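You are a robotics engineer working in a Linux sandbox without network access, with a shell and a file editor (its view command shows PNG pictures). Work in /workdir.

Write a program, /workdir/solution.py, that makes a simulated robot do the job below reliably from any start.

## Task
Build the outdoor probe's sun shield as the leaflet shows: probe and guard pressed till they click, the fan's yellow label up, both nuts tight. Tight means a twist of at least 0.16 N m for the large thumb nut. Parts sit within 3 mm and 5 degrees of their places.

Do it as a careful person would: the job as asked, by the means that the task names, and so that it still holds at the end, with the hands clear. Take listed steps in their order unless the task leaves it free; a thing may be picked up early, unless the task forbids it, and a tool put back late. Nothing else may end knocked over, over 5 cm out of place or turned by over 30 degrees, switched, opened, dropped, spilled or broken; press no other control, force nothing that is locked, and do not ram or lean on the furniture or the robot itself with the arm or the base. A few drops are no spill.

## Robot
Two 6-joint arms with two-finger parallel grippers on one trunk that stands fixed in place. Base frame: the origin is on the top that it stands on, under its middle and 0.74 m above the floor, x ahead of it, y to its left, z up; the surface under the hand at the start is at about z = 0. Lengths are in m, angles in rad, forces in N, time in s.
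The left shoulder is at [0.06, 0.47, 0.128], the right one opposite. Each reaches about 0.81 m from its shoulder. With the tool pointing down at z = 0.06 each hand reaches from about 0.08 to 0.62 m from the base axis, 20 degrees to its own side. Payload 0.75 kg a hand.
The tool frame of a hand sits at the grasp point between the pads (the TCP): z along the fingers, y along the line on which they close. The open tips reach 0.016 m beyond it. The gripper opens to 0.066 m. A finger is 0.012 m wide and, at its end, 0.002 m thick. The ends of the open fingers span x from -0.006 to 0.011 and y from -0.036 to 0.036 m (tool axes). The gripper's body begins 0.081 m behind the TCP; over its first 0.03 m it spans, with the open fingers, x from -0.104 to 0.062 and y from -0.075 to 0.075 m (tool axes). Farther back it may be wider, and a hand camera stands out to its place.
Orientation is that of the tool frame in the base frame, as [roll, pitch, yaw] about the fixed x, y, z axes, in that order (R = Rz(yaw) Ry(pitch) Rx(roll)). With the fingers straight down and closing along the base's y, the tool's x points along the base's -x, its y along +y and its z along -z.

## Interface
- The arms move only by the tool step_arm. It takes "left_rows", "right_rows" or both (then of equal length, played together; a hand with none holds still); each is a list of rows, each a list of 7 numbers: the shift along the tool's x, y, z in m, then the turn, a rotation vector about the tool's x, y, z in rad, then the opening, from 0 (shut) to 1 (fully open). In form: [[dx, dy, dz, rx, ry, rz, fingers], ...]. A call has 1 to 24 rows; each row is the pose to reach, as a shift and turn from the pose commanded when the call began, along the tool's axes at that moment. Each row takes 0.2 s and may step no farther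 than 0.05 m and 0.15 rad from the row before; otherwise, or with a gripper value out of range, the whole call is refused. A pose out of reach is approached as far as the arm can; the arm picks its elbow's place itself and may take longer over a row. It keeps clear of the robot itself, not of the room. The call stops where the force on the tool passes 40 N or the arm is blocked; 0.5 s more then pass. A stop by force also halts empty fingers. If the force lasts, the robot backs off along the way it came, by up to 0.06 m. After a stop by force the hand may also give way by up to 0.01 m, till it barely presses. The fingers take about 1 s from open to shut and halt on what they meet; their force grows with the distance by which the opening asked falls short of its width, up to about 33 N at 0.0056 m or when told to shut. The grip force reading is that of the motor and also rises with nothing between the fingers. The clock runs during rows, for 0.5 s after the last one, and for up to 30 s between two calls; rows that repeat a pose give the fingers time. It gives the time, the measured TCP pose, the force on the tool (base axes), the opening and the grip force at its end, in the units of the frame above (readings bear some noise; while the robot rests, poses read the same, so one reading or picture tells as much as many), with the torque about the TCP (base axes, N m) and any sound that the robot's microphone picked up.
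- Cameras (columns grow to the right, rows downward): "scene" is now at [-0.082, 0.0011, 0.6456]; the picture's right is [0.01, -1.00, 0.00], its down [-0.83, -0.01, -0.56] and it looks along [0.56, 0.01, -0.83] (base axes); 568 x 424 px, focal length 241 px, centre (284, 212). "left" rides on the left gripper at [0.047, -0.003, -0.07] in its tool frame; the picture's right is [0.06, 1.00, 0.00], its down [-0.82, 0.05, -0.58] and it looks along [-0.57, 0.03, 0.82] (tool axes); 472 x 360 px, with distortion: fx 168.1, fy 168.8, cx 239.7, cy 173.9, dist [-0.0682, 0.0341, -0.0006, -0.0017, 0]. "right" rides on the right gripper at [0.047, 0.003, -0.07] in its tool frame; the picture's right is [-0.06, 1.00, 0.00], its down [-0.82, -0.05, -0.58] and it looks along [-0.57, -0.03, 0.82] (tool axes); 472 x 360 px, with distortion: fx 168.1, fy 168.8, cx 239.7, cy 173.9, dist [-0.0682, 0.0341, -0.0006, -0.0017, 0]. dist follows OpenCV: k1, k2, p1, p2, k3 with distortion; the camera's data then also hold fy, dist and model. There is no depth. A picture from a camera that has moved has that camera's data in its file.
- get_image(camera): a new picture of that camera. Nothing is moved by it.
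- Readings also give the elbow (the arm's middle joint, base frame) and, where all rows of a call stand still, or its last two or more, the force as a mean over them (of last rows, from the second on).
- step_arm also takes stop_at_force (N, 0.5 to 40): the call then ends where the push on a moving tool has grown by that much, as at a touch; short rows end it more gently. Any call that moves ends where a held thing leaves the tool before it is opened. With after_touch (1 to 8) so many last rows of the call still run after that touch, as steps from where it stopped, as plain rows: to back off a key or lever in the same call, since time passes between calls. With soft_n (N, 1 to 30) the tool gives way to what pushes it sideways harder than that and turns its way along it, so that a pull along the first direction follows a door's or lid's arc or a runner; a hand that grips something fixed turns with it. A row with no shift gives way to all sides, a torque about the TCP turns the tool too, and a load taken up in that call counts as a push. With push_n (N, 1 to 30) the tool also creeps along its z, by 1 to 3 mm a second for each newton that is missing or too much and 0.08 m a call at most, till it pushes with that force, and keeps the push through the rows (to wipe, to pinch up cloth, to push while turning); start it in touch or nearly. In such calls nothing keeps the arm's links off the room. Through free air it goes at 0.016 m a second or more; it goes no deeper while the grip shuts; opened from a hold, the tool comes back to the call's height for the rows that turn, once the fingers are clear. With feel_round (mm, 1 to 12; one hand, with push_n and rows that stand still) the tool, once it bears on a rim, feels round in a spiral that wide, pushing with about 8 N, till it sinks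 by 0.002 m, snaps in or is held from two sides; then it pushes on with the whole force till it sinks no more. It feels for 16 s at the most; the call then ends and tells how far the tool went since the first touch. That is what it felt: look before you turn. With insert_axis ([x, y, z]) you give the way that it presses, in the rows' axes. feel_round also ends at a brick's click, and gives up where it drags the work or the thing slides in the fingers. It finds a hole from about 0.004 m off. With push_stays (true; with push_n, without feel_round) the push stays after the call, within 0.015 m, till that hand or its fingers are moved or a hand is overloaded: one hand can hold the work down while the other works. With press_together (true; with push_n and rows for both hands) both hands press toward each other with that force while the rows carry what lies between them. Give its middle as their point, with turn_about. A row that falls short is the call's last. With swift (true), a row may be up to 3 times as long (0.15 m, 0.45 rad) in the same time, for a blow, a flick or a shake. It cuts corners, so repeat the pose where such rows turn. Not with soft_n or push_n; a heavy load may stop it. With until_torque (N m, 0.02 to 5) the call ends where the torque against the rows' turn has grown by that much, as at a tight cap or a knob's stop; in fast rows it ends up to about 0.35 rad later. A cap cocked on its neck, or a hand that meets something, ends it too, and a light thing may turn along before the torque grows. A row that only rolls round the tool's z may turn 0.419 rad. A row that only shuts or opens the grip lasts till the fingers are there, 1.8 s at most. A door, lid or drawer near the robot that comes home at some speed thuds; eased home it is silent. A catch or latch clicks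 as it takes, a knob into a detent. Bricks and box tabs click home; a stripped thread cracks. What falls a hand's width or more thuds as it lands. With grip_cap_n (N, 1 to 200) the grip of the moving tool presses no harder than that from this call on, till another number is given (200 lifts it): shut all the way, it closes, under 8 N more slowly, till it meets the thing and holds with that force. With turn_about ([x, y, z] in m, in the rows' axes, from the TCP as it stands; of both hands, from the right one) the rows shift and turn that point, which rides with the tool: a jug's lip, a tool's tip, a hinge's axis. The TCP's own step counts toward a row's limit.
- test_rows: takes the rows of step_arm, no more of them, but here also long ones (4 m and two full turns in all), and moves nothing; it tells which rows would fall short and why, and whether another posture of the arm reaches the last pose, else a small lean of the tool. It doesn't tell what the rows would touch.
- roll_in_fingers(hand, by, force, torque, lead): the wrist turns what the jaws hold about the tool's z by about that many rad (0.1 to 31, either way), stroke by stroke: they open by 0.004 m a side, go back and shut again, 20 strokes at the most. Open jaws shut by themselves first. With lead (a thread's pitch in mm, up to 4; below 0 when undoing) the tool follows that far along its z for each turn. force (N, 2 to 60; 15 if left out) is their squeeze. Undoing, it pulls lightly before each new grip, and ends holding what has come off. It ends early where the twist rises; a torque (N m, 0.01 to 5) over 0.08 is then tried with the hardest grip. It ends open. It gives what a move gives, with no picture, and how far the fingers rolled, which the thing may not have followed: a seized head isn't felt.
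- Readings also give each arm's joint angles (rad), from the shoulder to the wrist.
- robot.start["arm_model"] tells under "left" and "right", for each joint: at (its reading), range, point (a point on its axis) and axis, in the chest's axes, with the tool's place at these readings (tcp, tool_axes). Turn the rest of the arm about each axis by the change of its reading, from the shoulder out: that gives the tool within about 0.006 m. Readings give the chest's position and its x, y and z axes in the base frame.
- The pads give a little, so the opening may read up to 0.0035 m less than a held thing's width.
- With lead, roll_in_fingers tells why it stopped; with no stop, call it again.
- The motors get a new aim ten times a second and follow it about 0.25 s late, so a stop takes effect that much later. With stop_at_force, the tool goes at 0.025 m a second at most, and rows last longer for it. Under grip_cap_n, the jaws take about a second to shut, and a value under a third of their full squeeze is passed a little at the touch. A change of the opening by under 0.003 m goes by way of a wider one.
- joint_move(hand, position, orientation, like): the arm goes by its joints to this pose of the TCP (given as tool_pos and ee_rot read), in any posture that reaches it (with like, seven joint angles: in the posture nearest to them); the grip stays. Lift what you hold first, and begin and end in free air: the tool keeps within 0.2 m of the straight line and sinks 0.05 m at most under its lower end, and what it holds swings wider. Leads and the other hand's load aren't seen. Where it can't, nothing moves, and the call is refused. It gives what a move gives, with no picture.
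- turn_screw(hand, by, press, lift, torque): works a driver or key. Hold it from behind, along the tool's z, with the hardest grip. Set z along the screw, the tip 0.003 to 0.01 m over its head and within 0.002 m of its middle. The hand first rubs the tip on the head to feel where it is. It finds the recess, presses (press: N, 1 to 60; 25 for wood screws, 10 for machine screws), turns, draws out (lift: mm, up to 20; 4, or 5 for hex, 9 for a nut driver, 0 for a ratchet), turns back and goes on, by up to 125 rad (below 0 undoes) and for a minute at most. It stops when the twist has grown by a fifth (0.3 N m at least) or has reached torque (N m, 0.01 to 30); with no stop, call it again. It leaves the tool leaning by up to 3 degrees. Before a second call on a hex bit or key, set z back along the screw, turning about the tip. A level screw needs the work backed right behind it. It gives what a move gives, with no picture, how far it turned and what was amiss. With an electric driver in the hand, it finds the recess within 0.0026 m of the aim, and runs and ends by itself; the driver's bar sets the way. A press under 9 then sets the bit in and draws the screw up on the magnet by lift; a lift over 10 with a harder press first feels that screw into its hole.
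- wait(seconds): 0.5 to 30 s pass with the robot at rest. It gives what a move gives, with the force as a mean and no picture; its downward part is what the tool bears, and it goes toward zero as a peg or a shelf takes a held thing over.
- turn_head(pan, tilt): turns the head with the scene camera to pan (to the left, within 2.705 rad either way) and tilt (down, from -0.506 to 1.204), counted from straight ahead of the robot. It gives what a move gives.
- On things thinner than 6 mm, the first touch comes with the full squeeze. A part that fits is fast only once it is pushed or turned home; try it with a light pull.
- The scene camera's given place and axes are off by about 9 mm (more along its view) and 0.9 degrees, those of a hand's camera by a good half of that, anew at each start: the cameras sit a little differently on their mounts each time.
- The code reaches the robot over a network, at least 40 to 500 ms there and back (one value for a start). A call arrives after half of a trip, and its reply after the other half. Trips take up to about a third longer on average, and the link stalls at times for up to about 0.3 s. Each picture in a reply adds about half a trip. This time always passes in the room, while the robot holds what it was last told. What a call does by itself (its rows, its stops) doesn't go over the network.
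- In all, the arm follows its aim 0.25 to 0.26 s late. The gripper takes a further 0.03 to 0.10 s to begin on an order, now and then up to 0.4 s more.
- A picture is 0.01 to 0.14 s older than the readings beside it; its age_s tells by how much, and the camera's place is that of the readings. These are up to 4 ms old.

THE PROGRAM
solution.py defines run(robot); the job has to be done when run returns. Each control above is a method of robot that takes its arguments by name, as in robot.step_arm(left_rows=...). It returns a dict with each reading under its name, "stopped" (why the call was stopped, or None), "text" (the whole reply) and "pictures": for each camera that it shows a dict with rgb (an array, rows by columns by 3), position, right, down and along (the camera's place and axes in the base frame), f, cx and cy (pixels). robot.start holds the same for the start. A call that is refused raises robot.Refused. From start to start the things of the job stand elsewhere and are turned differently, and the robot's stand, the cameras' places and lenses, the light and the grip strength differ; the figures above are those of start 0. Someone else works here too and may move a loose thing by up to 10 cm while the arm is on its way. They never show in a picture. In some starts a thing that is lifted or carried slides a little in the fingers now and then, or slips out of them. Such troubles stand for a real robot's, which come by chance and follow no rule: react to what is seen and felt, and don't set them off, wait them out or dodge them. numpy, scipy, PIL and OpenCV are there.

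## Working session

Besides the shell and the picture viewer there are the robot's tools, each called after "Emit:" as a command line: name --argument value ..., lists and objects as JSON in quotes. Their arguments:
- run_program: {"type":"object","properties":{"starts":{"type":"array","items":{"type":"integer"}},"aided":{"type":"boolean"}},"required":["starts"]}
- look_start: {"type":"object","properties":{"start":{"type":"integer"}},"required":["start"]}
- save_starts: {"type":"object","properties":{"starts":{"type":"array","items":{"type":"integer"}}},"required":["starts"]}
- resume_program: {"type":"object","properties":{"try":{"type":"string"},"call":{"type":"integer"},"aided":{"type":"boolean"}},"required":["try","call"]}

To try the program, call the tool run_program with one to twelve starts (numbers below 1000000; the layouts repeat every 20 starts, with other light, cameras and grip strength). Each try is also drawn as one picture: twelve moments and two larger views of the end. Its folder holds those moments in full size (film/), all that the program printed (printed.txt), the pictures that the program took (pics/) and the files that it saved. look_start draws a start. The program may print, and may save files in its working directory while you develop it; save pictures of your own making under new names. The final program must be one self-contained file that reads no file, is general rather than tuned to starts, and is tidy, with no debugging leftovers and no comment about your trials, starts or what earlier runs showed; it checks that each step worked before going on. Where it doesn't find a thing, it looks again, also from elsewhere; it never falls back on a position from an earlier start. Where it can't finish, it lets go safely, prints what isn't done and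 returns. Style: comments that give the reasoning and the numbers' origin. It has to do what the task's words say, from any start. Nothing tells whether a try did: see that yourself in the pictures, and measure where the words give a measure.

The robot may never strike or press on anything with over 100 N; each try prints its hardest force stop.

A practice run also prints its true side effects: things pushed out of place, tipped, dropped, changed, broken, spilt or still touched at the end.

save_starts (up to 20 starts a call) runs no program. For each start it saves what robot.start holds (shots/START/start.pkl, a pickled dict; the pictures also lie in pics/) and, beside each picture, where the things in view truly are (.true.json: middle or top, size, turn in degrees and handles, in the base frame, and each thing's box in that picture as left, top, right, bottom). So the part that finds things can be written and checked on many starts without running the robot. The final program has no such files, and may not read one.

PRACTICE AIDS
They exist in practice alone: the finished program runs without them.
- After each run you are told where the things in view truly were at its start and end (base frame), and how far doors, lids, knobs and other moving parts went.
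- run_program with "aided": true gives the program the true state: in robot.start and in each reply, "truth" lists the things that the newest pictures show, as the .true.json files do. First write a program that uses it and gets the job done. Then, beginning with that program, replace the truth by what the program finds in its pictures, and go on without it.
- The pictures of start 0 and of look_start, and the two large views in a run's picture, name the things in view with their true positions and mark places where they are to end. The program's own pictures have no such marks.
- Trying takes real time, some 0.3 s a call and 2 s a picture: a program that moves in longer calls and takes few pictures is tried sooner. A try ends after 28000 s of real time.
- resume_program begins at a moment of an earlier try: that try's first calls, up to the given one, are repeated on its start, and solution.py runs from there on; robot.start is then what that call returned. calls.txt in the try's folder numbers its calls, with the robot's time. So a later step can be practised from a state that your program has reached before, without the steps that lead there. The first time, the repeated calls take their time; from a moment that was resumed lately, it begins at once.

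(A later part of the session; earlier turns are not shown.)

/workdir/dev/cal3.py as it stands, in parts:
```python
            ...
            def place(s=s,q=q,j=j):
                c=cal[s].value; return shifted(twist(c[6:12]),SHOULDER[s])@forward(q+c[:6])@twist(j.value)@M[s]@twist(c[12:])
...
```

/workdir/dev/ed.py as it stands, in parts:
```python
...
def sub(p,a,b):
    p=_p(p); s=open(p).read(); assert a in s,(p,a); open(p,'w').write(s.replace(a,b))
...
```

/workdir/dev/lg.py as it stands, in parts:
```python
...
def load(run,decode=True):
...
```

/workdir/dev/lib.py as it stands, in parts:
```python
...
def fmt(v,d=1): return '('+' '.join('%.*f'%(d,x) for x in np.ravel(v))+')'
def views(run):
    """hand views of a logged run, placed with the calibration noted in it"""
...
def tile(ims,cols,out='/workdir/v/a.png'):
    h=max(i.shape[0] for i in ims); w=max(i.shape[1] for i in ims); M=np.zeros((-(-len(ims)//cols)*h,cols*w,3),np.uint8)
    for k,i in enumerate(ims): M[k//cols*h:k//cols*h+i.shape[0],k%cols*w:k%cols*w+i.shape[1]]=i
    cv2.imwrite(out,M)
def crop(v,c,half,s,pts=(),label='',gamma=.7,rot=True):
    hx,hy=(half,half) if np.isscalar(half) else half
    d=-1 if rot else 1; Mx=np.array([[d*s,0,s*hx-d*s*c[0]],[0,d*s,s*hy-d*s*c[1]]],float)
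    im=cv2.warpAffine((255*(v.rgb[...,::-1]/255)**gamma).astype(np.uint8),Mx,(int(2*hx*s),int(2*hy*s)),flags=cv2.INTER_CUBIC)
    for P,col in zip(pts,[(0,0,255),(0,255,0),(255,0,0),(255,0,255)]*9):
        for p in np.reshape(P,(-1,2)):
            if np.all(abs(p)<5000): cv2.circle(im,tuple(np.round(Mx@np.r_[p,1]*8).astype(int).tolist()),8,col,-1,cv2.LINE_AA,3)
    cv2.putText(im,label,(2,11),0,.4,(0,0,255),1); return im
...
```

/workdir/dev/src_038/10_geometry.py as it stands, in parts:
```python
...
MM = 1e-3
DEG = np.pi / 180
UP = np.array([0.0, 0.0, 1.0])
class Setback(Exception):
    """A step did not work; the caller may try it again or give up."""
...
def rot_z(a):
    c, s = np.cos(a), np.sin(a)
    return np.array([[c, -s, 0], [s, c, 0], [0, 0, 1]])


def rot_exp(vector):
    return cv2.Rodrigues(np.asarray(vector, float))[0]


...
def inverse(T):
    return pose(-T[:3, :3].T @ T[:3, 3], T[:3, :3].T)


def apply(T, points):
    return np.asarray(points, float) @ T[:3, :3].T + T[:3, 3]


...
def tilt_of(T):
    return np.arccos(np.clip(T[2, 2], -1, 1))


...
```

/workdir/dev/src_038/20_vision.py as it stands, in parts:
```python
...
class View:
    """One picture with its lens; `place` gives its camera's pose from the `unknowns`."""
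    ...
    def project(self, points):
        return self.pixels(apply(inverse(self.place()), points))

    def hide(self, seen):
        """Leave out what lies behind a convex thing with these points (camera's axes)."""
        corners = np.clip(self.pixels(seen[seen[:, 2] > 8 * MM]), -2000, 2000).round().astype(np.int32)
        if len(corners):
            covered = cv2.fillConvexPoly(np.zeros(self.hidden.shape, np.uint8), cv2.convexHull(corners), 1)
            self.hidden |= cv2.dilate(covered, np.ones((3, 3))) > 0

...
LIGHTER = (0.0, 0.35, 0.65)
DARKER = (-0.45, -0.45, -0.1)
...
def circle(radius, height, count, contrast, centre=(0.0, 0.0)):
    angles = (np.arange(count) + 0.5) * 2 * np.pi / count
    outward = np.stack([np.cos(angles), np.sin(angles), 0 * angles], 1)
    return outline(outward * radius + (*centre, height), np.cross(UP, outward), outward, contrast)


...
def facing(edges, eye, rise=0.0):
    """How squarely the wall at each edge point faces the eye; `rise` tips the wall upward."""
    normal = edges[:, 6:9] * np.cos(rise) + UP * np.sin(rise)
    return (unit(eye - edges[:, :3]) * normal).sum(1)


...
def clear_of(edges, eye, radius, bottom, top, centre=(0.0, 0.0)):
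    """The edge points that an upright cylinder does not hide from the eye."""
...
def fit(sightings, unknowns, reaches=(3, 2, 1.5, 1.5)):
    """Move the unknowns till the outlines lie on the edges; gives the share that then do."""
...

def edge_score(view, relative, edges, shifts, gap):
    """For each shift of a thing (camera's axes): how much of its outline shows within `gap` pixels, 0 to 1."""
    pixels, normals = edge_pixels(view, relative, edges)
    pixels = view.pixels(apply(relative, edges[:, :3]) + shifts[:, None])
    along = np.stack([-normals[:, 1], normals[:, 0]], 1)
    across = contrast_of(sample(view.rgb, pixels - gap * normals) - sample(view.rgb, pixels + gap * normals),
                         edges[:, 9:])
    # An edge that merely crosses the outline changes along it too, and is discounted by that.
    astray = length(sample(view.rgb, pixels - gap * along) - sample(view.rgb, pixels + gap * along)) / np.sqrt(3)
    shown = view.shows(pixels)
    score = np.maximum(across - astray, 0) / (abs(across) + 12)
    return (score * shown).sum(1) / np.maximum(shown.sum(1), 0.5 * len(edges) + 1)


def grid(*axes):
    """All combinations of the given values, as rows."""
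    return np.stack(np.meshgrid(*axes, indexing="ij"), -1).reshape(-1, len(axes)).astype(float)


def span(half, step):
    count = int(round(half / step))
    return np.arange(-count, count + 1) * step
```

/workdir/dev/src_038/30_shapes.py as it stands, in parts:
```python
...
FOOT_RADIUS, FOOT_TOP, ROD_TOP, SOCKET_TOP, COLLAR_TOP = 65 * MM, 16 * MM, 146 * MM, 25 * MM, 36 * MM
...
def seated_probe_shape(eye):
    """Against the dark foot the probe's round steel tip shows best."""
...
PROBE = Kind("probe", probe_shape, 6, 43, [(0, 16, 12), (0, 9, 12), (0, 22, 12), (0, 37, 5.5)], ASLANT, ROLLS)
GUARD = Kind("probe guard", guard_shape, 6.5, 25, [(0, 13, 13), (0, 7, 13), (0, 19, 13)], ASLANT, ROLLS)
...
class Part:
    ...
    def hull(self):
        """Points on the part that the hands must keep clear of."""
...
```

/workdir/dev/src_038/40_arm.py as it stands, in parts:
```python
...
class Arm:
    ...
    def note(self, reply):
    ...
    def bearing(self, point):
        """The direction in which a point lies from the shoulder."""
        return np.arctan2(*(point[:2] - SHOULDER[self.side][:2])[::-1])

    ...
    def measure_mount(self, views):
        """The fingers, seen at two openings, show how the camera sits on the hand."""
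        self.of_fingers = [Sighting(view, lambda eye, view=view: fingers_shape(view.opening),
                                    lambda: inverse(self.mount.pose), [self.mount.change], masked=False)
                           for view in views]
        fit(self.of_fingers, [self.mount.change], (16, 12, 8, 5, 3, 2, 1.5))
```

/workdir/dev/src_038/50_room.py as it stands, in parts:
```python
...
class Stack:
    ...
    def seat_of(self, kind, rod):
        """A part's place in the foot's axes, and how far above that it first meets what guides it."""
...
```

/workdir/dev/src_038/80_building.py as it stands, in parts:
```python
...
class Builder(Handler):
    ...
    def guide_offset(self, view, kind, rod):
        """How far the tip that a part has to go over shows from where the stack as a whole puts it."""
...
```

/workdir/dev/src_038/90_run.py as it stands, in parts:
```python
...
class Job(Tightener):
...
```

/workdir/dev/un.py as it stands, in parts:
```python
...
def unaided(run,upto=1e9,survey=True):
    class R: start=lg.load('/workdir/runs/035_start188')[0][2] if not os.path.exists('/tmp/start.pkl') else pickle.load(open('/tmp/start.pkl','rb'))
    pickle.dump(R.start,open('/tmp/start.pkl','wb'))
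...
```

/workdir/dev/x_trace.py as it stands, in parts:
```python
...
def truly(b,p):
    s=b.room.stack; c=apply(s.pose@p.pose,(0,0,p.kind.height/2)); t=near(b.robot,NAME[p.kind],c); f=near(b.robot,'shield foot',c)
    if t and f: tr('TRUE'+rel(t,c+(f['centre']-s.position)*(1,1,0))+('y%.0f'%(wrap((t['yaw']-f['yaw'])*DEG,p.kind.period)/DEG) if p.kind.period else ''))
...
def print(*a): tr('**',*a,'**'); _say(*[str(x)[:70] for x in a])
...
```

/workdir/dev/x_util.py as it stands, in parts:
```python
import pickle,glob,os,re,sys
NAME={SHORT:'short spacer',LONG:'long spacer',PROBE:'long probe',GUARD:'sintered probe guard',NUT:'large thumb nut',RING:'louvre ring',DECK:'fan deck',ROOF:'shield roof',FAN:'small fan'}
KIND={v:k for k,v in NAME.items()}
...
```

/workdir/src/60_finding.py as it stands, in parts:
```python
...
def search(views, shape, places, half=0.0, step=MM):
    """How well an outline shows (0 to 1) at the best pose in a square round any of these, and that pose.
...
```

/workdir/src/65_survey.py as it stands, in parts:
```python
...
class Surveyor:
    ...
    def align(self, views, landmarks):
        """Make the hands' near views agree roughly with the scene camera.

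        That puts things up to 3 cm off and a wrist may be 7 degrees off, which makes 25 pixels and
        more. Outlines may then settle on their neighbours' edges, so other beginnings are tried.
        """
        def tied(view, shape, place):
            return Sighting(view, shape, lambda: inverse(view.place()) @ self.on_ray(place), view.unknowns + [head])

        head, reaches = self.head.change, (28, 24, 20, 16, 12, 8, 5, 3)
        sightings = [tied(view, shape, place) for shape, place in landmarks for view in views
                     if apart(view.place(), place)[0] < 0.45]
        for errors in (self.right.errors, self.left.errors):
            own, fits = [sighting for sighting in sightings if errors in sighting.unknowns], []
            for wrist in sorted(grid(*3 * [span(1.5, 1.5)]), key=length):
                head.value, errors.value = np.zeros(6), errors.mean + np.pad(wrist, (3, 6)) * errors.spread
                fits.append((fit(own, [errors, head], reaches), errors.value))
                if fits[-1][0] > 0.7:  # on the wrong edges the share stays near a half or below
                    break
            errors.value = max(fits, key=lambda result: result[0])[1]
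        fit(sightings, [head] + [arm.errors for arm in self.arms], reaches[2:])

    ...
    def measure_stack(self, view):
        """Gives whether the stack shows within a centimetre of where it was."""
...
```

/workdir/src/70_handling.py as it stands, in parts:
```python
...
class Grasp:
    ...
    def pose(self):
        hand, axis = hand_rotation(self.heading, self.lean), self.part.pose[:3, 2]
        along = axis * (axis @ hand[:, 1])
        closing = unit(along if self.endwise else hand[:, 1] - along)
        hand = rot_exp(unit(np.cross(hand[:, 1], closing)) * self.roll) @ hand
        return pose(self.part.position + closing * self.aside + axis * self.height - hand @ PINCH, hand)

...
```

```bash
cd /workdir; cat > /tmp/e.py <<'EOF'
exec(open('dev/ed.py').read())
sub('20','''def edge_score(view''','''def fit_from_afar(sightings, unknowns, doubtful, reaches, enough):
    """A fit that may settle on the wrong edges, as three `doubtful` numbers of the first unknown can be far off.

    So till a share of `enough` agrees, it begins anew with those 1.5 spreads to one side or the other.
    """
    fits = []
    for offsets in sorted(grid(*3 * [(-1.5, 0, 1.5)]), key=length):
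        for unknown in unknowns:
            unknown.value = unknown.mean.copy()
        unknowns[0].value[doubtful] += offsets * unknowns[0].spread[doubtful]
        fits.append((fit(sightings, unknowns, reaches), [unknown.value for unknown in unknowns]))
        if fits[-1][0] > enough:
            break
    share, values = max(fits, key=lambda result: result[0])
    for unknown, value in zip(unknowns, values):
        unknown.value = value
    return share


def edge_score(view''')
sub('40','''        fit(self.of_fingers, [self.mount.change], (16, 12, 8, 5, 3, 2, 1.5))
''','''        # Of the right edges some nine tenths agree, of the fingers' other edges six tenths at most.
        if fit_from_afar(self.of_fingers, [self.mount.change], slice(0, 3), (16, 12, 8, 5, 3, 2, 1.5), 0.8) < 0.65:
            raise Setback(f"the {self.side} fingers do not show as they should")
''')
sub('65','''        That puts things up to 3 cm off and a wrist may be 7 degrees off, which makes 25 pixels and
        more. Outlines may then settle on their neighbours' edges, so other beginnings are tried.
''','''        That puts things up to 3 cm off and a wrist may be 7 degrees off, which makes 25 pixels and
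        more. Where outlines settle on their neighbours' edges, about half of them agree, or less.
''')
sub('65','''            own, fits = [sighting for sighting in sightings if errors in sighting.unknowns], []
            for wrist in sorted(grid(*3 * [span(1.5, 1.5)]), key=length):
                head.value, errors.value = np.zeros(6), errors.mean + np.pad(wrist, (3, 6)) * errors.spread
                fits.append((fit(own, [errors, head], reaches), errors.value))
                if fits[-1][0] > 0.7:  # on the wrong edges the share stays near a half or below
                    break
            errors.value = max(fits, key=lambda result: result[0])[1]
''','''            own = [sighting for sighting in sightings if errors in sighting.unknowns]
            fit_from_afar(own, [errors, head], slice(3, 6), reaches, 0.7)
''')
EOF
python /tmp/e.py; grep -n "class Setback" src/*; grep -n "def seated_probe_shape" -B22 -A12 src/*.py | cut -d- -f3- | cut -c1-130; grep -n "^def settle" -A16 src/60_finding.py;  grep -n "^def search" -A18 src/60_finding.py
cat > /tmp/a.py <<'EOF'
exec(open('dev/lib.py').read())
ims=[]
for r in ('039_start248','039_start208','039_start200','039_start288'):
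    for v in views(r):
        if v.tag=='start_on' and v.note['done']==1:
            c=v.project(v.note['stack'][:3,3]+UP*.048); ims.append(crop(v,c,(28,45),5,label='%s %d'%(r[-3:],v.n)))
tile(ims,5)
EOF
OMP_NUM_THREADS=1 python /tmp/a.py
```

```text
src/10_geometry.py:15:class Setback(Exception):
    side = segment((half, -0.85 * half, height), (half, 0.85 * half, height), (1, 0, 0), count, contrast)
    return np.vstack([moved(side, upright(0, 0, 0, k * np.pi / 2)) for k in range(4)])


def moved(edges, T):
    return outline(apply(T, edges[:, :3]), edges[:, 3:6] @ T[:3, :3].T, edges[:, 6:9] @ T[:3, :3].T, edges[:, 9:])


def short_spacer_shape(eye):
    return drum(eye, 6.4 * MM, 0, 16 * MM, DARKER, bore=3.3 * MM)


def long_spacer_shape(eye):
    return drum(eye, 6.4 * MM, 0, 38 * MM, ANY, lid=LIGHTER, bore=3.2 * MM)


def probe_shape(eye):
    plug = clear_of(drum(eye, 3.6 * MM, 0, 6 * MM, DARKER), eye, 6.5 * MM, 6 * MM, 24 * MM)
    body = clear_of(drum(eye, 5.8 * MM, 6 * MM, 24.3 * MM, DARKER), eye, 3.5 * MM, 25 * MM, 43 * MM)
    return np.vstack([plug, body, flanks(2.75 * MM, 31 * MM, 41 * MM, eye, 4, ANY)])


src/30_shapes.py:50:def seated_probe_shape(eye):
    """Against the dark foot the probe's round steel tip shows best."""
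    aside = unit(np.cross(UP, eye))
    angles = np.linspace(0.2, np.pi - 0.2, 12)[:, None]
    outward = np.cos(angles) * aside + np.sin(angles) * np.cross(unit(eye - UP * 40 * MM), aside)
    tip = outline(UP * 40.25 * MM + 2.75 * MM * outward, np.cross(outward, unit(eye - UP * 40 * MM)), outward, LIGHTER)
    return np.vstack([tip, flanks(2.75 * MM, 28 * MM, 40 * MM, eye, 6, LIGHTER),
                      flanks(5.8 * MM, 9 * MM, 23 * MM, eye, 6, DARKER)])


def guard_shape(eye):
    body = clear_of(drum(eye, 6.3 * MM, 0, 21 * MM, BRONZE), eye, 6 * MM, 21.5 * MM, 30 * MM)
    cap = circle(4.8 * MM, 24.5 * MM, 16, BRONZE)
70:def settle(views, shape, guesses, spread, reaches=(3, 2, 1.5, 1.5)):
71-    """Fit a thing from each of these poses; gives the best share of its outline and that pose."""
72-    bodies = [Body(guess, spread) for guess in guesses]
73-    shares = [fit([sight(view, shape, body) for view in views], [body.change], reaches) for body in bodies]
74-    return max(shares), bodies[np.argmax(shares)].pose
75-
76-
77-def turned(place, period, step):
78-    """This pose turned about its own z, in steps through one period."""
79-    return [place @ upright(0, 0, 0, yaw) for yaw in np.arange(0, (period or step) - 1e-6, step)]
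80-
81-
82-def find_discs(scene, shape, count, apart_from=()):
83-    """The places where a large round outline shows best in the picture of the whole table."""
84-    found = [search([scene], shape, [pose(middle)], 0.04, 2.5 * MM) for middle in TABLE[35::40, 20::40].reshape(-1, 3)]
85-    places = list(apart_from)
86-    for _, place in sorted(found, key=lambda option: -option[0]):
53:def search(views, shape, places, half=0.0, step=MM):
54-    """How well an outline shows (0 to 1) at the best pose in a square round any of these, and that pose.
55-
56-    Near views count most, and the coarser the step the less exactly the edges need to lie.
57-    """
58-    shifts, cameras = grid(span(half, step), span(half, step), [0]), [inverse(view.place()) for view in views]
59-    scores, weights = np.zeros((len(places), len(shifts))), np.full((len(places), 1), 1e-9)
60-    for k, place in enumerate(places):
61-        for view, camera in zip(views, cameras):
62-            eye = inverse(camera @ place)[:3, 3]
63-            gap = max(1.2, 0.7 * step * view.focal[0] / length(eye))
64-            scores[k] += edge_score(view, camera @ place, shape(eye), shifts @ camera[:3, :3].T, gap) / length(eye) ** 2
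65-            weights[k] += 1 / length(eye) ** 2
66-    which, where = np.unravel_index(np.argmax(scores / weights), scores.shape)
67-    return (scores / weights).max(), shifted(places[which], shifts[where])
68-
69-
70-def settle(views, shape, guesses, spread, reaches=(3, 2, 1.5, 1.5)):
71-    """Fit a thing from each of these poses; gives the best share of its outline and that pose."""
```

View /workdir/v/a.png

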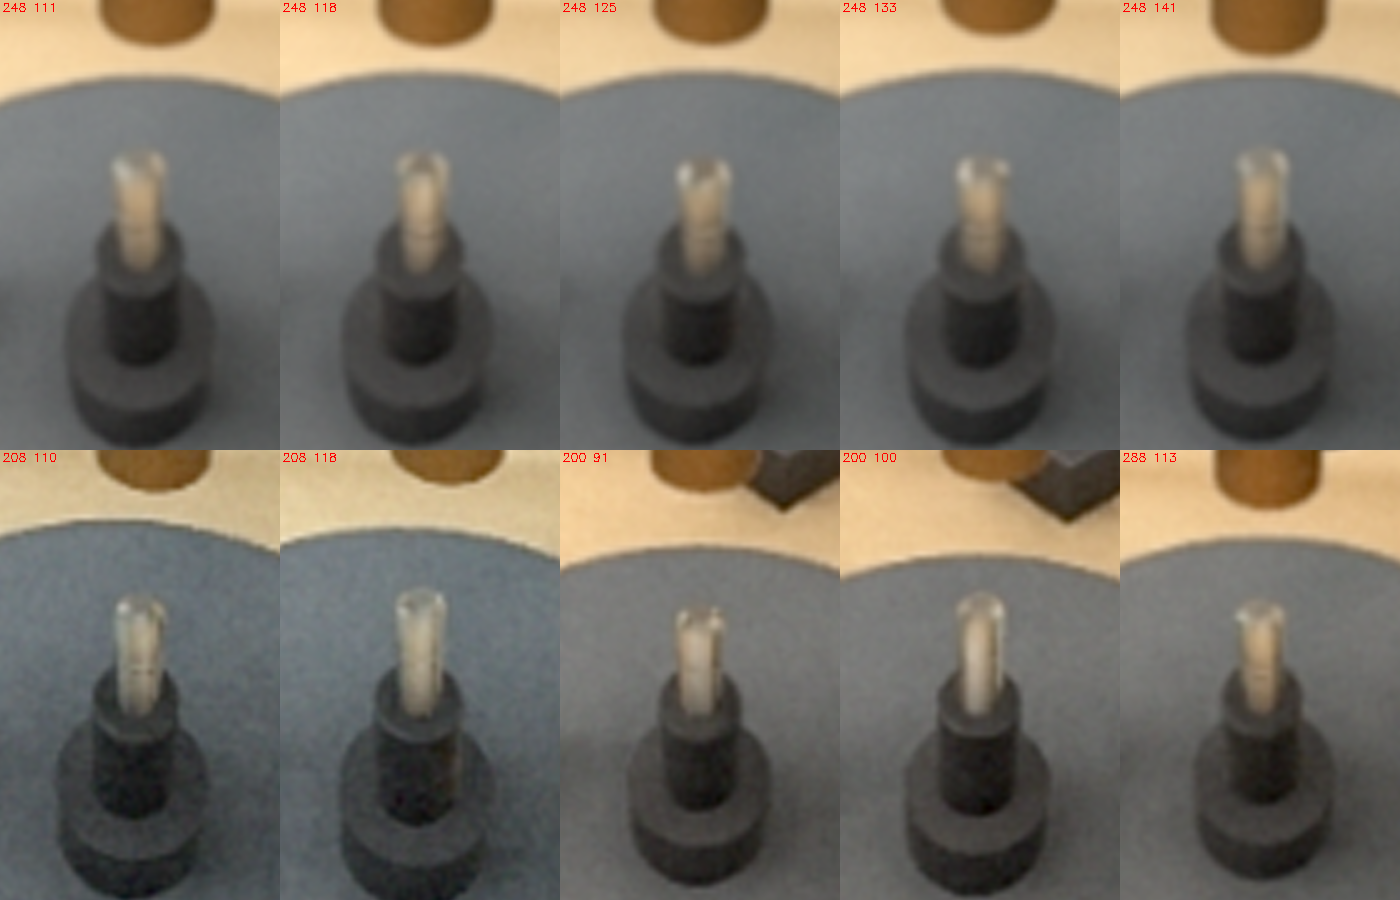

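```bash
cd /workdir; cat > /tmp/g.py <<'EOF'
exec(open('dev/lib.py').read())
D=[]
for r in sorted(glob.glob('runs/03[0-9]_*')):
    if not os.path.exists(r+'/log.pkl'): continue
    try: VV=views('./'+r)
    except Exception as e: continue
    if not VV or not VV[0].arm.errors.value.any(): continue
    for k,v in enumerate(VV):
        if v.tag=='start_on' and v.note['done']==1:
            nxt=VV[k+1].tag if k+1<len(VV) else None
            P=v.place(); D.append(dict(run=r[5:],n=v.n,rgb=v.rgb.astype(np.uint8),f=v.focal[0],fy=v.focal[1],cx=v.centre[0]+.5,cy=v.centre[1]+.5,dist=v.distortion,P=P,hidden=v.hidden,stack=v.note['stack'],hold=v.note['hold'],mount=v.arm.mount.pose,truth=v.truth,ok=nxt=='look_at_stack'))
pickle.dump(D,open('/tmp/tips.pkl','wb')); print(len(D),sum(d['ok'] for d in D))
EOF
OMP_NUM_THREADS=1 python /tmp/g.py
cat > /tmp/a.py <<'EOF'
exec(open('dev/lib.py').read())
D=pickle.load(open('/tmp/tips.pkl','rb')); ims=[]
class R: start=pickle.load(open('/tmp/start.pkl','rb'))
b=Job(R); _s=settle
def settle(*a,**k):
    global LAST; LAST=_s(*a,**k); LAST=(*LAST,a[1]); return LAST[:2]
for d in D:
    v=View(d,lambda:d['P'],[]); v.hidden=d['hidden'].copy(); v.hide(Part(GUARD,inverse(d['mount'])@d['hold']).hull())
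    s=b.room.stack; s.pose=d['stack']; s.fitted=[]; s.fitted=[Part(PROBE,s.seat_of(PROBE,0)[0])]; b.measure_stack(v)
    off=b.guide_offset(v,GUARD,0); Rz=rot_z(-b.left.bearing(s.position))
    T={t['name']:t for t in d['truth'] or []}; p,f=T.get('long probe'),T.get('shield foot')
    tr=fmt(Rz@(np.subtract(p['centre'],f['centre'])*(1,1,0))*2e3)+' T%s'%p['tilt'] if p and f else ''
    if not d['ok'] or d['run']>'039':
        print(d['run'],d['n'],d['ok'],'%.2f'%LAST[0],fmt((Rz@off)[:2]*1e3),tr,'cam',fmt(Rz@(d['P'][:3,3]-s.position)*1e3,0))
        E=LAST[2](apply(inverse(LAST[1]),d['P'][:3,3]))
        ims.append(crop(v,v.project(s.position+UP*.045),(14,26),7,[v.project(apply(LAST[1],E[:,:3]))],label='%s %d %s'%(d['run'][-3:],d['n'],d['ok'])))
tile(ims,8)
EOF
OMP_NUM_THREADS=1 python /tmp/a.py
```

```text
51 38
030_start152 77 False 0.75 (0.2 0.6) (-1.4 -1.4 0.0) T2 cam (-59 -64 152)
032_start180 91 False 0.50 (-2.0 -3.9) (-1.3 -1.5 0.0) T3 cam (-46 -62 151)
032_start182 89 False 0.69 (-0.7 -0.5) (-1.3 -1.5 0.0) T3 cam (-46 -64 149)
032_start184 110 False 0.53 (-2.8 -2.2) (0.0 0.0 0.0) T3 cam (-41 -79 150)
032_start184 119 False 0.72 (0.1 1.3) (0.0 0.0 0.0) T1 cam (-22 -90 142)
035_start191 86 False 0.83 (0.3 -0.1) (0.0 0.0 0.0) T1 cam (-77 1 154)
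035_start196 111 False 0.56 (0.1 0.5) (-1.2 -1.6 0.0) T3 cam (-56 -53 144)
039_start200 91 False 0.61 (-2.8 -4.1) (-1.3 -1.5 0.0) T4 cam (-47 -67 148)
039_start200 100 True 0.78 (0.0 -0.4) (0.0 0.0 0.0) T1 cam (-48 -70 144)
039_start206 89 True 0.83 (-1.0 0.2) (0.0 0.0 0.0) T2 cam (-62 33 150)
039_start208 110 False 0.69 (-3.3 -2.4) (-1.4 -1.5 0.0) T1 cam (-56 -49 146)
039_start208 118 True 0.75 (-0.3 0.4) (-1.4 -1.5 0.0) T1 cam (-57 -50 143)
039_start217 89 True 0.75 (-1.8 1.3) (-1.5 1.3 0.0) T4 cam (-64 60 150)
039_start228 150 True 0.64 (-1.5 -2.6) (-1.4 -1.5 0.0) T3 cam (-61 -55 149)
039_start237 87 True 0.81 (-0.2 -0.6) (0.0 0.0 0.0) T1 cam (-56 61 148)
039_start248 111 False 0.50 (-0.0 0.4) (-2.7 -2.9 0.0) T3 cam (-48 -57 146)
039_start248 118 False 0.44 (0.0 -0.7) (-2.7 -2.9 0.0) T5 cam (-48 -56 145)
039_start248 125 False 0.39 (0.1 -1.2) (-1.3 -4.3 0.0) T5 cam (-48 -56 146)
039_start248 133 False 0.31 (-0.0 -0.2) (-2.7 -2.9 0.0) T4 cam (-47 -56 146)
039_start248 141 True 0.72 (-0.3 -1.2) (-1.4 -1.5 0.0) T2 cam (-48 -55 146)
039_start268 109 True 0.58 (-0.4 -0.4) (-1.4 -1.5 0.0) T3 cam (-48 -54 145)
039_start288 113 True 0.50 (-3.6 -0.4) (-1.4 -1.5 0.0) T3 cam (-57 -59 152)
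```

View /workdir/v/a.png

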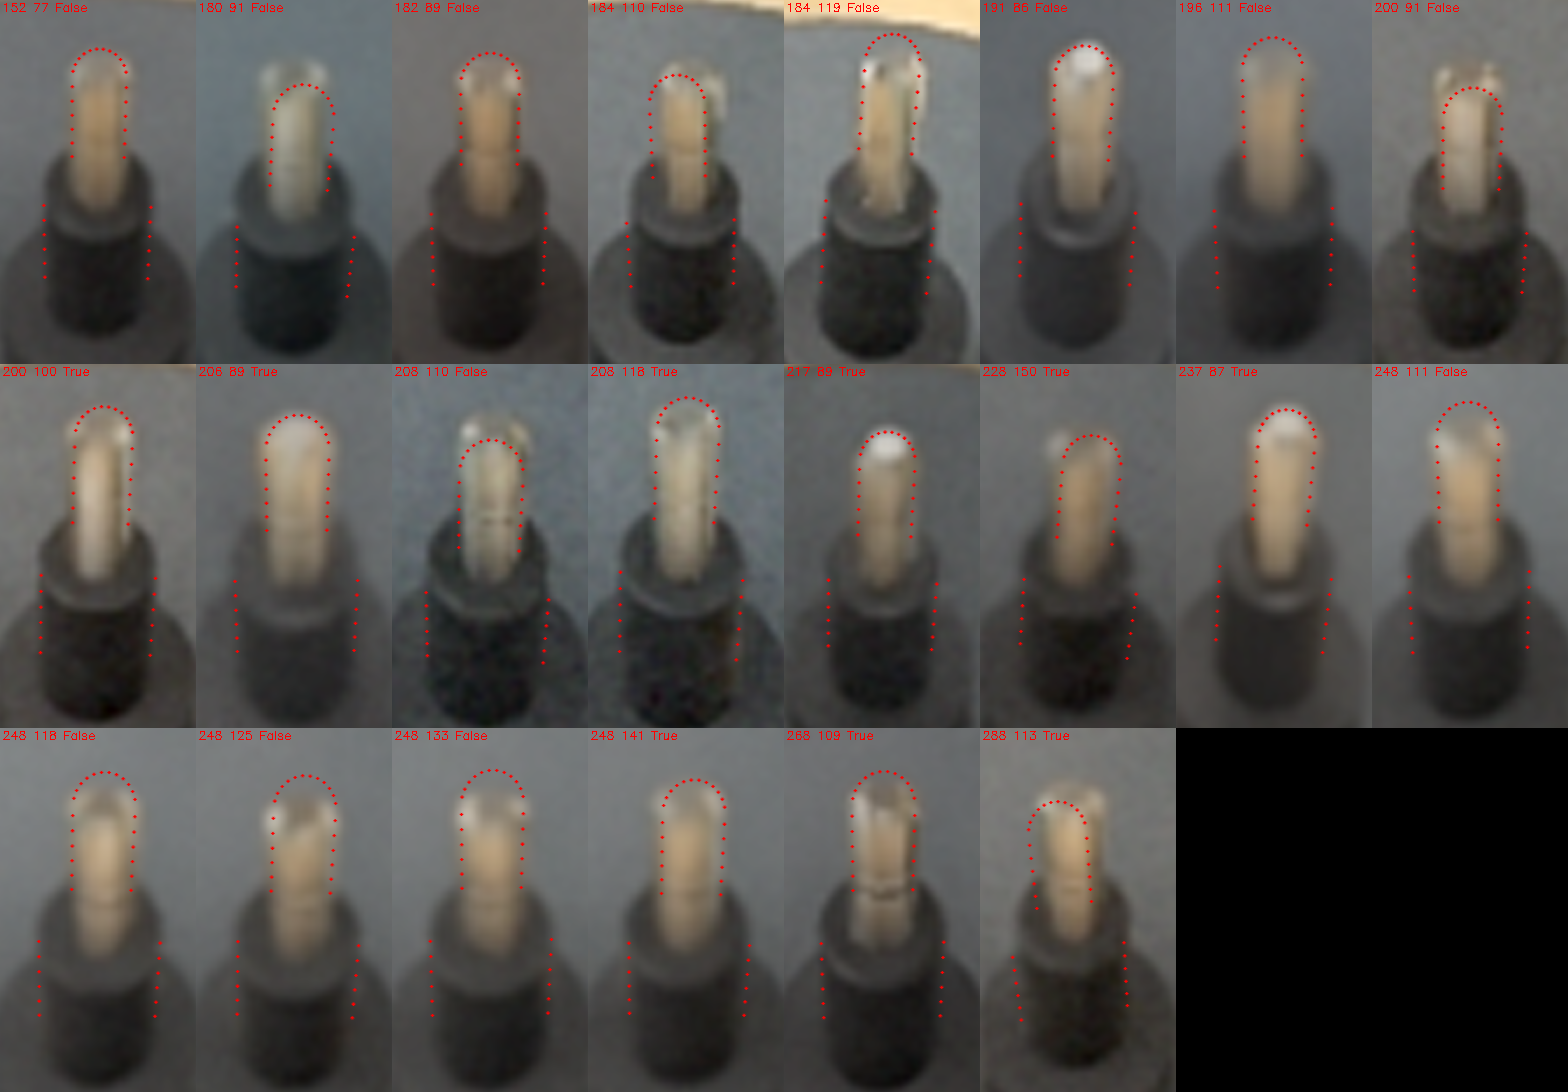

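```bash
cd /workdir; grep -h "^1 probe gua" runs/03[0-9]*/trace.txt runs/02[68]*/trace.txt | grep -o "ok TRUE([^)]*)T*[0-9]*" | sed 's/.*)//' | sort | uniq -c; grep -h "^0 probe" runs/03[0-9]*/trace.txt | grep -o "ok TRUE([^)]*)T*[0-9]*" | sed 's/.*)//' | sort | uniq -c; sed -n 1,26p src/30_shapes.py; grep -n "PROBE = \|GUARD = " -A2 src/30_shapes.py; grep -n "seated_probe_shape" src/*
cat > /tmp/a.py <<'EOF'
exec(open('dev/lib.py').read())
D=pickle.load(open('/tmp/tips.pkl','rb')); ims=[]
class R: start=pickle.load(open('/tmp/start.pkl','rb'))
b=Job(R)
def shape2(eye):
    rim=circle(5.8*MM,24.3*MM,24,DARKER); f=facing(rim,eye); rim[f>0,9:]=LIGHTER
    return np.vstack([seated_probe_shape(eye),clear_of(rim[(f<0)|(f>.2)],eye,3.5*MM,25*MM,43*MM)])
for d in D:
    v=View(d,lambda:d['P'],[]); v.hidden=d['hidden'].copy(); v.hide(Part(GUARD,inverse(d['mount'])@d['hold']).hull())
    s=b.room.stack; s.pose=d['stack']; s.fitted=[]; s.fitted=[Part(PROBE,s.seat_of(PROBE,0)[0])]; b.measure_stack(v)
    off=b.guide_offset(v,GUARD,0); Rz=rot_z(-np.arctan2(*(s.position-d['P'][:3,3])[1::-1]))
    plug=pose(-5.5*MM*UP); sock=s.position+UP*SOCKET_TOP
    leans=[pose(sock,rot_exp(t))@plug for t in grid(span(6*DEG,.5*DEG),span(6*DEG,.5*DEG),[0])]
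    sc,pl=search([v],shape2,leans); off2=apply(pl,UP*PROBE.height)-s.position
    T={t['name']:t for t in d['truth'] or []}; p,f=T.get('long probe'),T.get('shield foot')
    tr=fmt((Rz@(np.subtract(p['centre'],f['centre'])*(1,1,0))*2.3e3)[:2])+' T%s'%p['tilt'] if p and f else ''
    print(d['run'][-3:],d['n'],int(d['ok']),fmt((Rz@off)[:2]*1e3),'%.2f'%sc,fmt((Rz@off2)[:2]*1e3),'t%.1f'%(tilt_of(pl)/DEG),tr)
    if not d['ok'] or d['run']>'039':
        E=shape2(apply(inverse(pl),d['P'][:3,3]))
        ims.append(crop(v,v.project(s.position+UP*.045),(14,26),7,[v.project(apply(pl,E[:,:3]))],label='%s %d %s'%(d['run'][-3:],d['n'],d['ok'])))
tile(ims,8)
EOF
OMP_NUM_THREADS=1 python /tmp/a.py
```

```text
      3 T0
     16 T1
     14 T2
      4 T3
      2 T4
      4 T0
     14 T1
      5 T2
     12 T3
      2 T4
      2 T5


# ----------------------------------------------------------------------------
# The parts' outlines as an eye sees them. Sizes are measured from close pictures;
# each part's axes begin in the middle of its underside, x along its rod holes.
# ----------------------------------------------------------------------------

RODS = ((38 * MM, 0.0), (-38 * MM, 0.0))
FOOT_RADIUS, FOOT_TOP, ROD_TOP, SOCKET_TOP, COLLAR_TOP = 65 * MM, 16 * MM, 146 * MM, 25 * MM, 36 * MM
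BOARD_HALF, BOARD_FLOOR, BOARD_RIM = 145 * MM, 5 * MM, 9 * MM  # the green boards that parts lie on


def drum(eye, radius, bottom, top, contrast, lid=None, bore=0.0, count=24):
    """A cylinder. Where an end shows, so do its `bore` and, with the contrast `lid`, its near edge."""
    edges = [flanks(radius, bottom + MM, top - MM, eye, int((top - bottom) / (2.5 * MM)), contrast)]
    for height, end_shows in ((bottom, eye[2] < bottom), (top, eye[2] > top)):
        rim = circle(radius, height, count, contrast)
        near = facing(rim, eye)
        edges.append(rim[near < -0.05] if end_shows else rim[near > 0.1])
        if end_shows and lid is not None:
            edges.append(circle(radius, height, count, lid)[near > 0.1])
        if end_shows and bore:
            edges.append(circle(bore, height, 12, DARKER))
    return np.vstack(edges)


178:PROBE = Kind("probe", probe_shape, 6, 43, [(0, 16, 12), (0, 9, 12), (0, 22, 12), (0, 37, 5.5)], ASLANT, ROLLS)
179:GUARD = Kind("probe guard", guard_shape, 6.5, 25, [(0, 13, 13), (0, 7, 13), (0, 19, 13)], ASLANT, ROLLS)
180-NUT = Kind("thumb nut", nut_shape, 12.5, 14, [(0, 8, 25), (0, 11.5, 25)], STEEP, TUMBLES)
181-FAN = Kind("fan", fan_shape, 28, 20, [(0, 14.5, 40)], STEEP, TUMBLES, 90, 90)
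src/30_shapes.py:50:def seated_probe_shape(eye):
src/80_building.py:62:            _, socket = settle([view], lambda eye: moved(seated_probe_shape(eye - plug[:3, 3]), plug),
149 81 1 (1.1 -0.5) 0.34 (0.9 -1.1) t2.1 (0.0 0.0) T0
150 103 1 (0.2 0.0) 0.33 (0.0 0.3) t0.5 (-2.3 0.1) T0
151 78 1 (-0.9 0.4) 0.43 (-0.8 0.6) t1.5 (-3.2 -0.5) T2
152 77 0 (0.6 0.3) 0.34 (0.0 0.7) t1.0 (-2.3 0.0) T2
152 84 1 (0.7 1.1) 0.36 (0.0 2.0) t3.0 (-2.3 0.0) T2
153 102 1 (-0.7 -0.6) 0.40 (-0.8 -0.7) t1.6 (-2.1 -0.8) T1
156 100 1 (-0.9 0.1) 0.37 (-0.9 0.7) t1.8 (-2.2 -0.7) T3
158 155 1 (-1.2 -0.2) 0.46 (-1.0 -0.3) t1.6 (0.0 0.0) T2
161 80 1 (0.7 0.6) 0.35 (0.1 1.0) t1.5 (0.0 0.0) T0
162 80 1 (-0.2 -0.2) 0.26 (-0.3 0.0) t0.5 (0.0 0.0) T1
180 91 0 (-4.4 -0.7) 0.33 (-1.3 -0.3) t2.1 (-2.3 0.1) T3
180 99 1 (0.2 -0.0) 0.38 (0.0 0.0) t0.0 (0.0 0.0) T1
181 91 1 (0.8 -0.4) 0.33 (0.1 -1.0) t1.6 (0.0 0.0) T0
182 89 0 (-0.8 0.3) 0.34 (-1.3 0.8) t2.2 (-2.3 0.2) T3
182 96 1 (-0.7 0.3) 0.37 (-1.3 0.8) t2.2 (-2.3 0.2) T3
183 106 1 (-1.5 -0.5) 0.43 (-1.6 -0.1) t2.5 (-2.3 -0.1) T3
184 110 0 (-3.2 1.5) 0.37 (-1.4 1.3) t2.9 (0.0 0.0) T3
184 119 0 (1.3 0.2) 0.39 (-1.5 0.7) t2.5 (0.0 0.0) T1
184 127 1 (0.4 -0.0) 0.39 (-0.4 -0.9) t1.5 (0.0 0.0) T0
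185 89 1 (-0.4 -0.3) 0.38 (-1.0 -0.6) t1.8 (0.0 0.0) T2
186 87 1 (-1.1 -0.7) 0.41 (-1.5 -0.9) t2.7 (-4.5 -0.7) T3
187 111 1 (0.3 0.2) 0.35 (-0.7 0.9) t1.8 (-2.3 -0.1) T1
195 90 1 (0.1 0.3) 0.35 (-0.5 0.5) t1.1 (0.0 0.0) T1
197 217 1 (0.9 -0.3) 0.41 (0.7 -0.6) t1.4 (0.0 0.0) T1
188 271 1 (-0.3 -0.2) 0.40 (-0.7 -0.7) t1.4 (-2.3 0.0) T1
189 105 1 (-1.2 0.4) 0.31 (-2.2 1.2) t3.8 (-2.3 0.3) T5
190 199 1 (-1.2 0.6) 0.29 (-1.8 1.3) t3.4 (-2.3 0.4) T3
191 86 0 (0.3 -0.1) 0.45 (0.3 -0.2) t0.5 (0.0 0.0) T1
191 93 1 (-0.9 -0.1) 0.45 (-0.9 -0.2) t1.4 (-1.9 1.3) T2
192 91 1 (-0.5 0.2) 0.29 (-2.8 1.9) t5.1 (-2.3 0.2) T5
193 170 1 (0.5 -0.5) 0.40 (0.2 -0.6) t1.0 (0.0 0.0) T1
194 112 1 (-0.2 0.7) 0.34 (-1.1 1.6) t2.9 (0.0 0.0) T1
196 111 0 (0.4 0.3) 0.29 (-0.5 0.9) t1.6 (-2.3 -0.3) T3
196 118 1 (-0.9 -0.8) 0.28 (-1.2 -1.1) t2.5 (-2.3 -0.3) T3
198 130 1 (0.1 -0.2) 0.43 (0.6 -0.3) t1.1 (0.0 0.0) T1
199 198 1 (-1.0 0.4) 0.25 (-0.7 0.3) t1.1 (-2.3 -0.2) T1
200 91 0 (-5.0 -0.1) 0.35 (-1.2 1.4) t2.8 (-2.3 0.2) T4
200 100 1 (-0.3 -0.2) 0.45 (-1.0 -0.6) t1.8 (0.0 0.0) T1
206 89 1 (-1.0 -0.3) 0.46 (-1.3 -0.3) t2.1 (0.0 0.0) T2
208 110 0 (-4.0 0.4) 0.39 (-1.1 0.9) t2.1 (-2.3 -0.2) T1
208 118 1 (0.1 0.5) 0.35 (0.3 0.4) t0.7 (-2.3 -0.2) T1
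217 89 1 (-2.2 -0.3) 0.37 (-1.3 -0.4) t2.1 (-2.3 -0.1) T4
228 150 1 (-2.8 -0.9) 0.28 (-1.9 -0.8) t3.2 (-2.3 -0.2) T3
237 87 1 (0.3 -0.6) 0.43 (-0.2 -0.7) t1.1 (0.0 0.0) T1
248 111 0 (0.3 0.3) 0.32 (-1.2 1.4) t2.8 (-4.6 0.2) T3
248 118 0 (-0.5 -0.4) 0.28 (-1.7 -1.2) t3.2 (-4.6 0.2) T5
248 125 0 (-0.8 -0.8) 0.27 (-3.0 -1.5) t5.1 (-4.7 -2.1) T5
248 133 0 (-0.1 -0.1) 0.27 (-2.3 0.8) t3.6 (-4.6 0.2) T4
248 141 1 (-1.1 -0.6) 0.32 (-1.3 -0.9) t2.5 (-2.3 0.1) T2
268 109 1 (-0.5 0.0) 0.37 (-1.3 0.7) t2.2 (-2.3 0.1) T3
288 113 1 (-2.8 2.3) 0.34 (-0.4 2.0) t3.0 (-2.3 -0.0) T3
```

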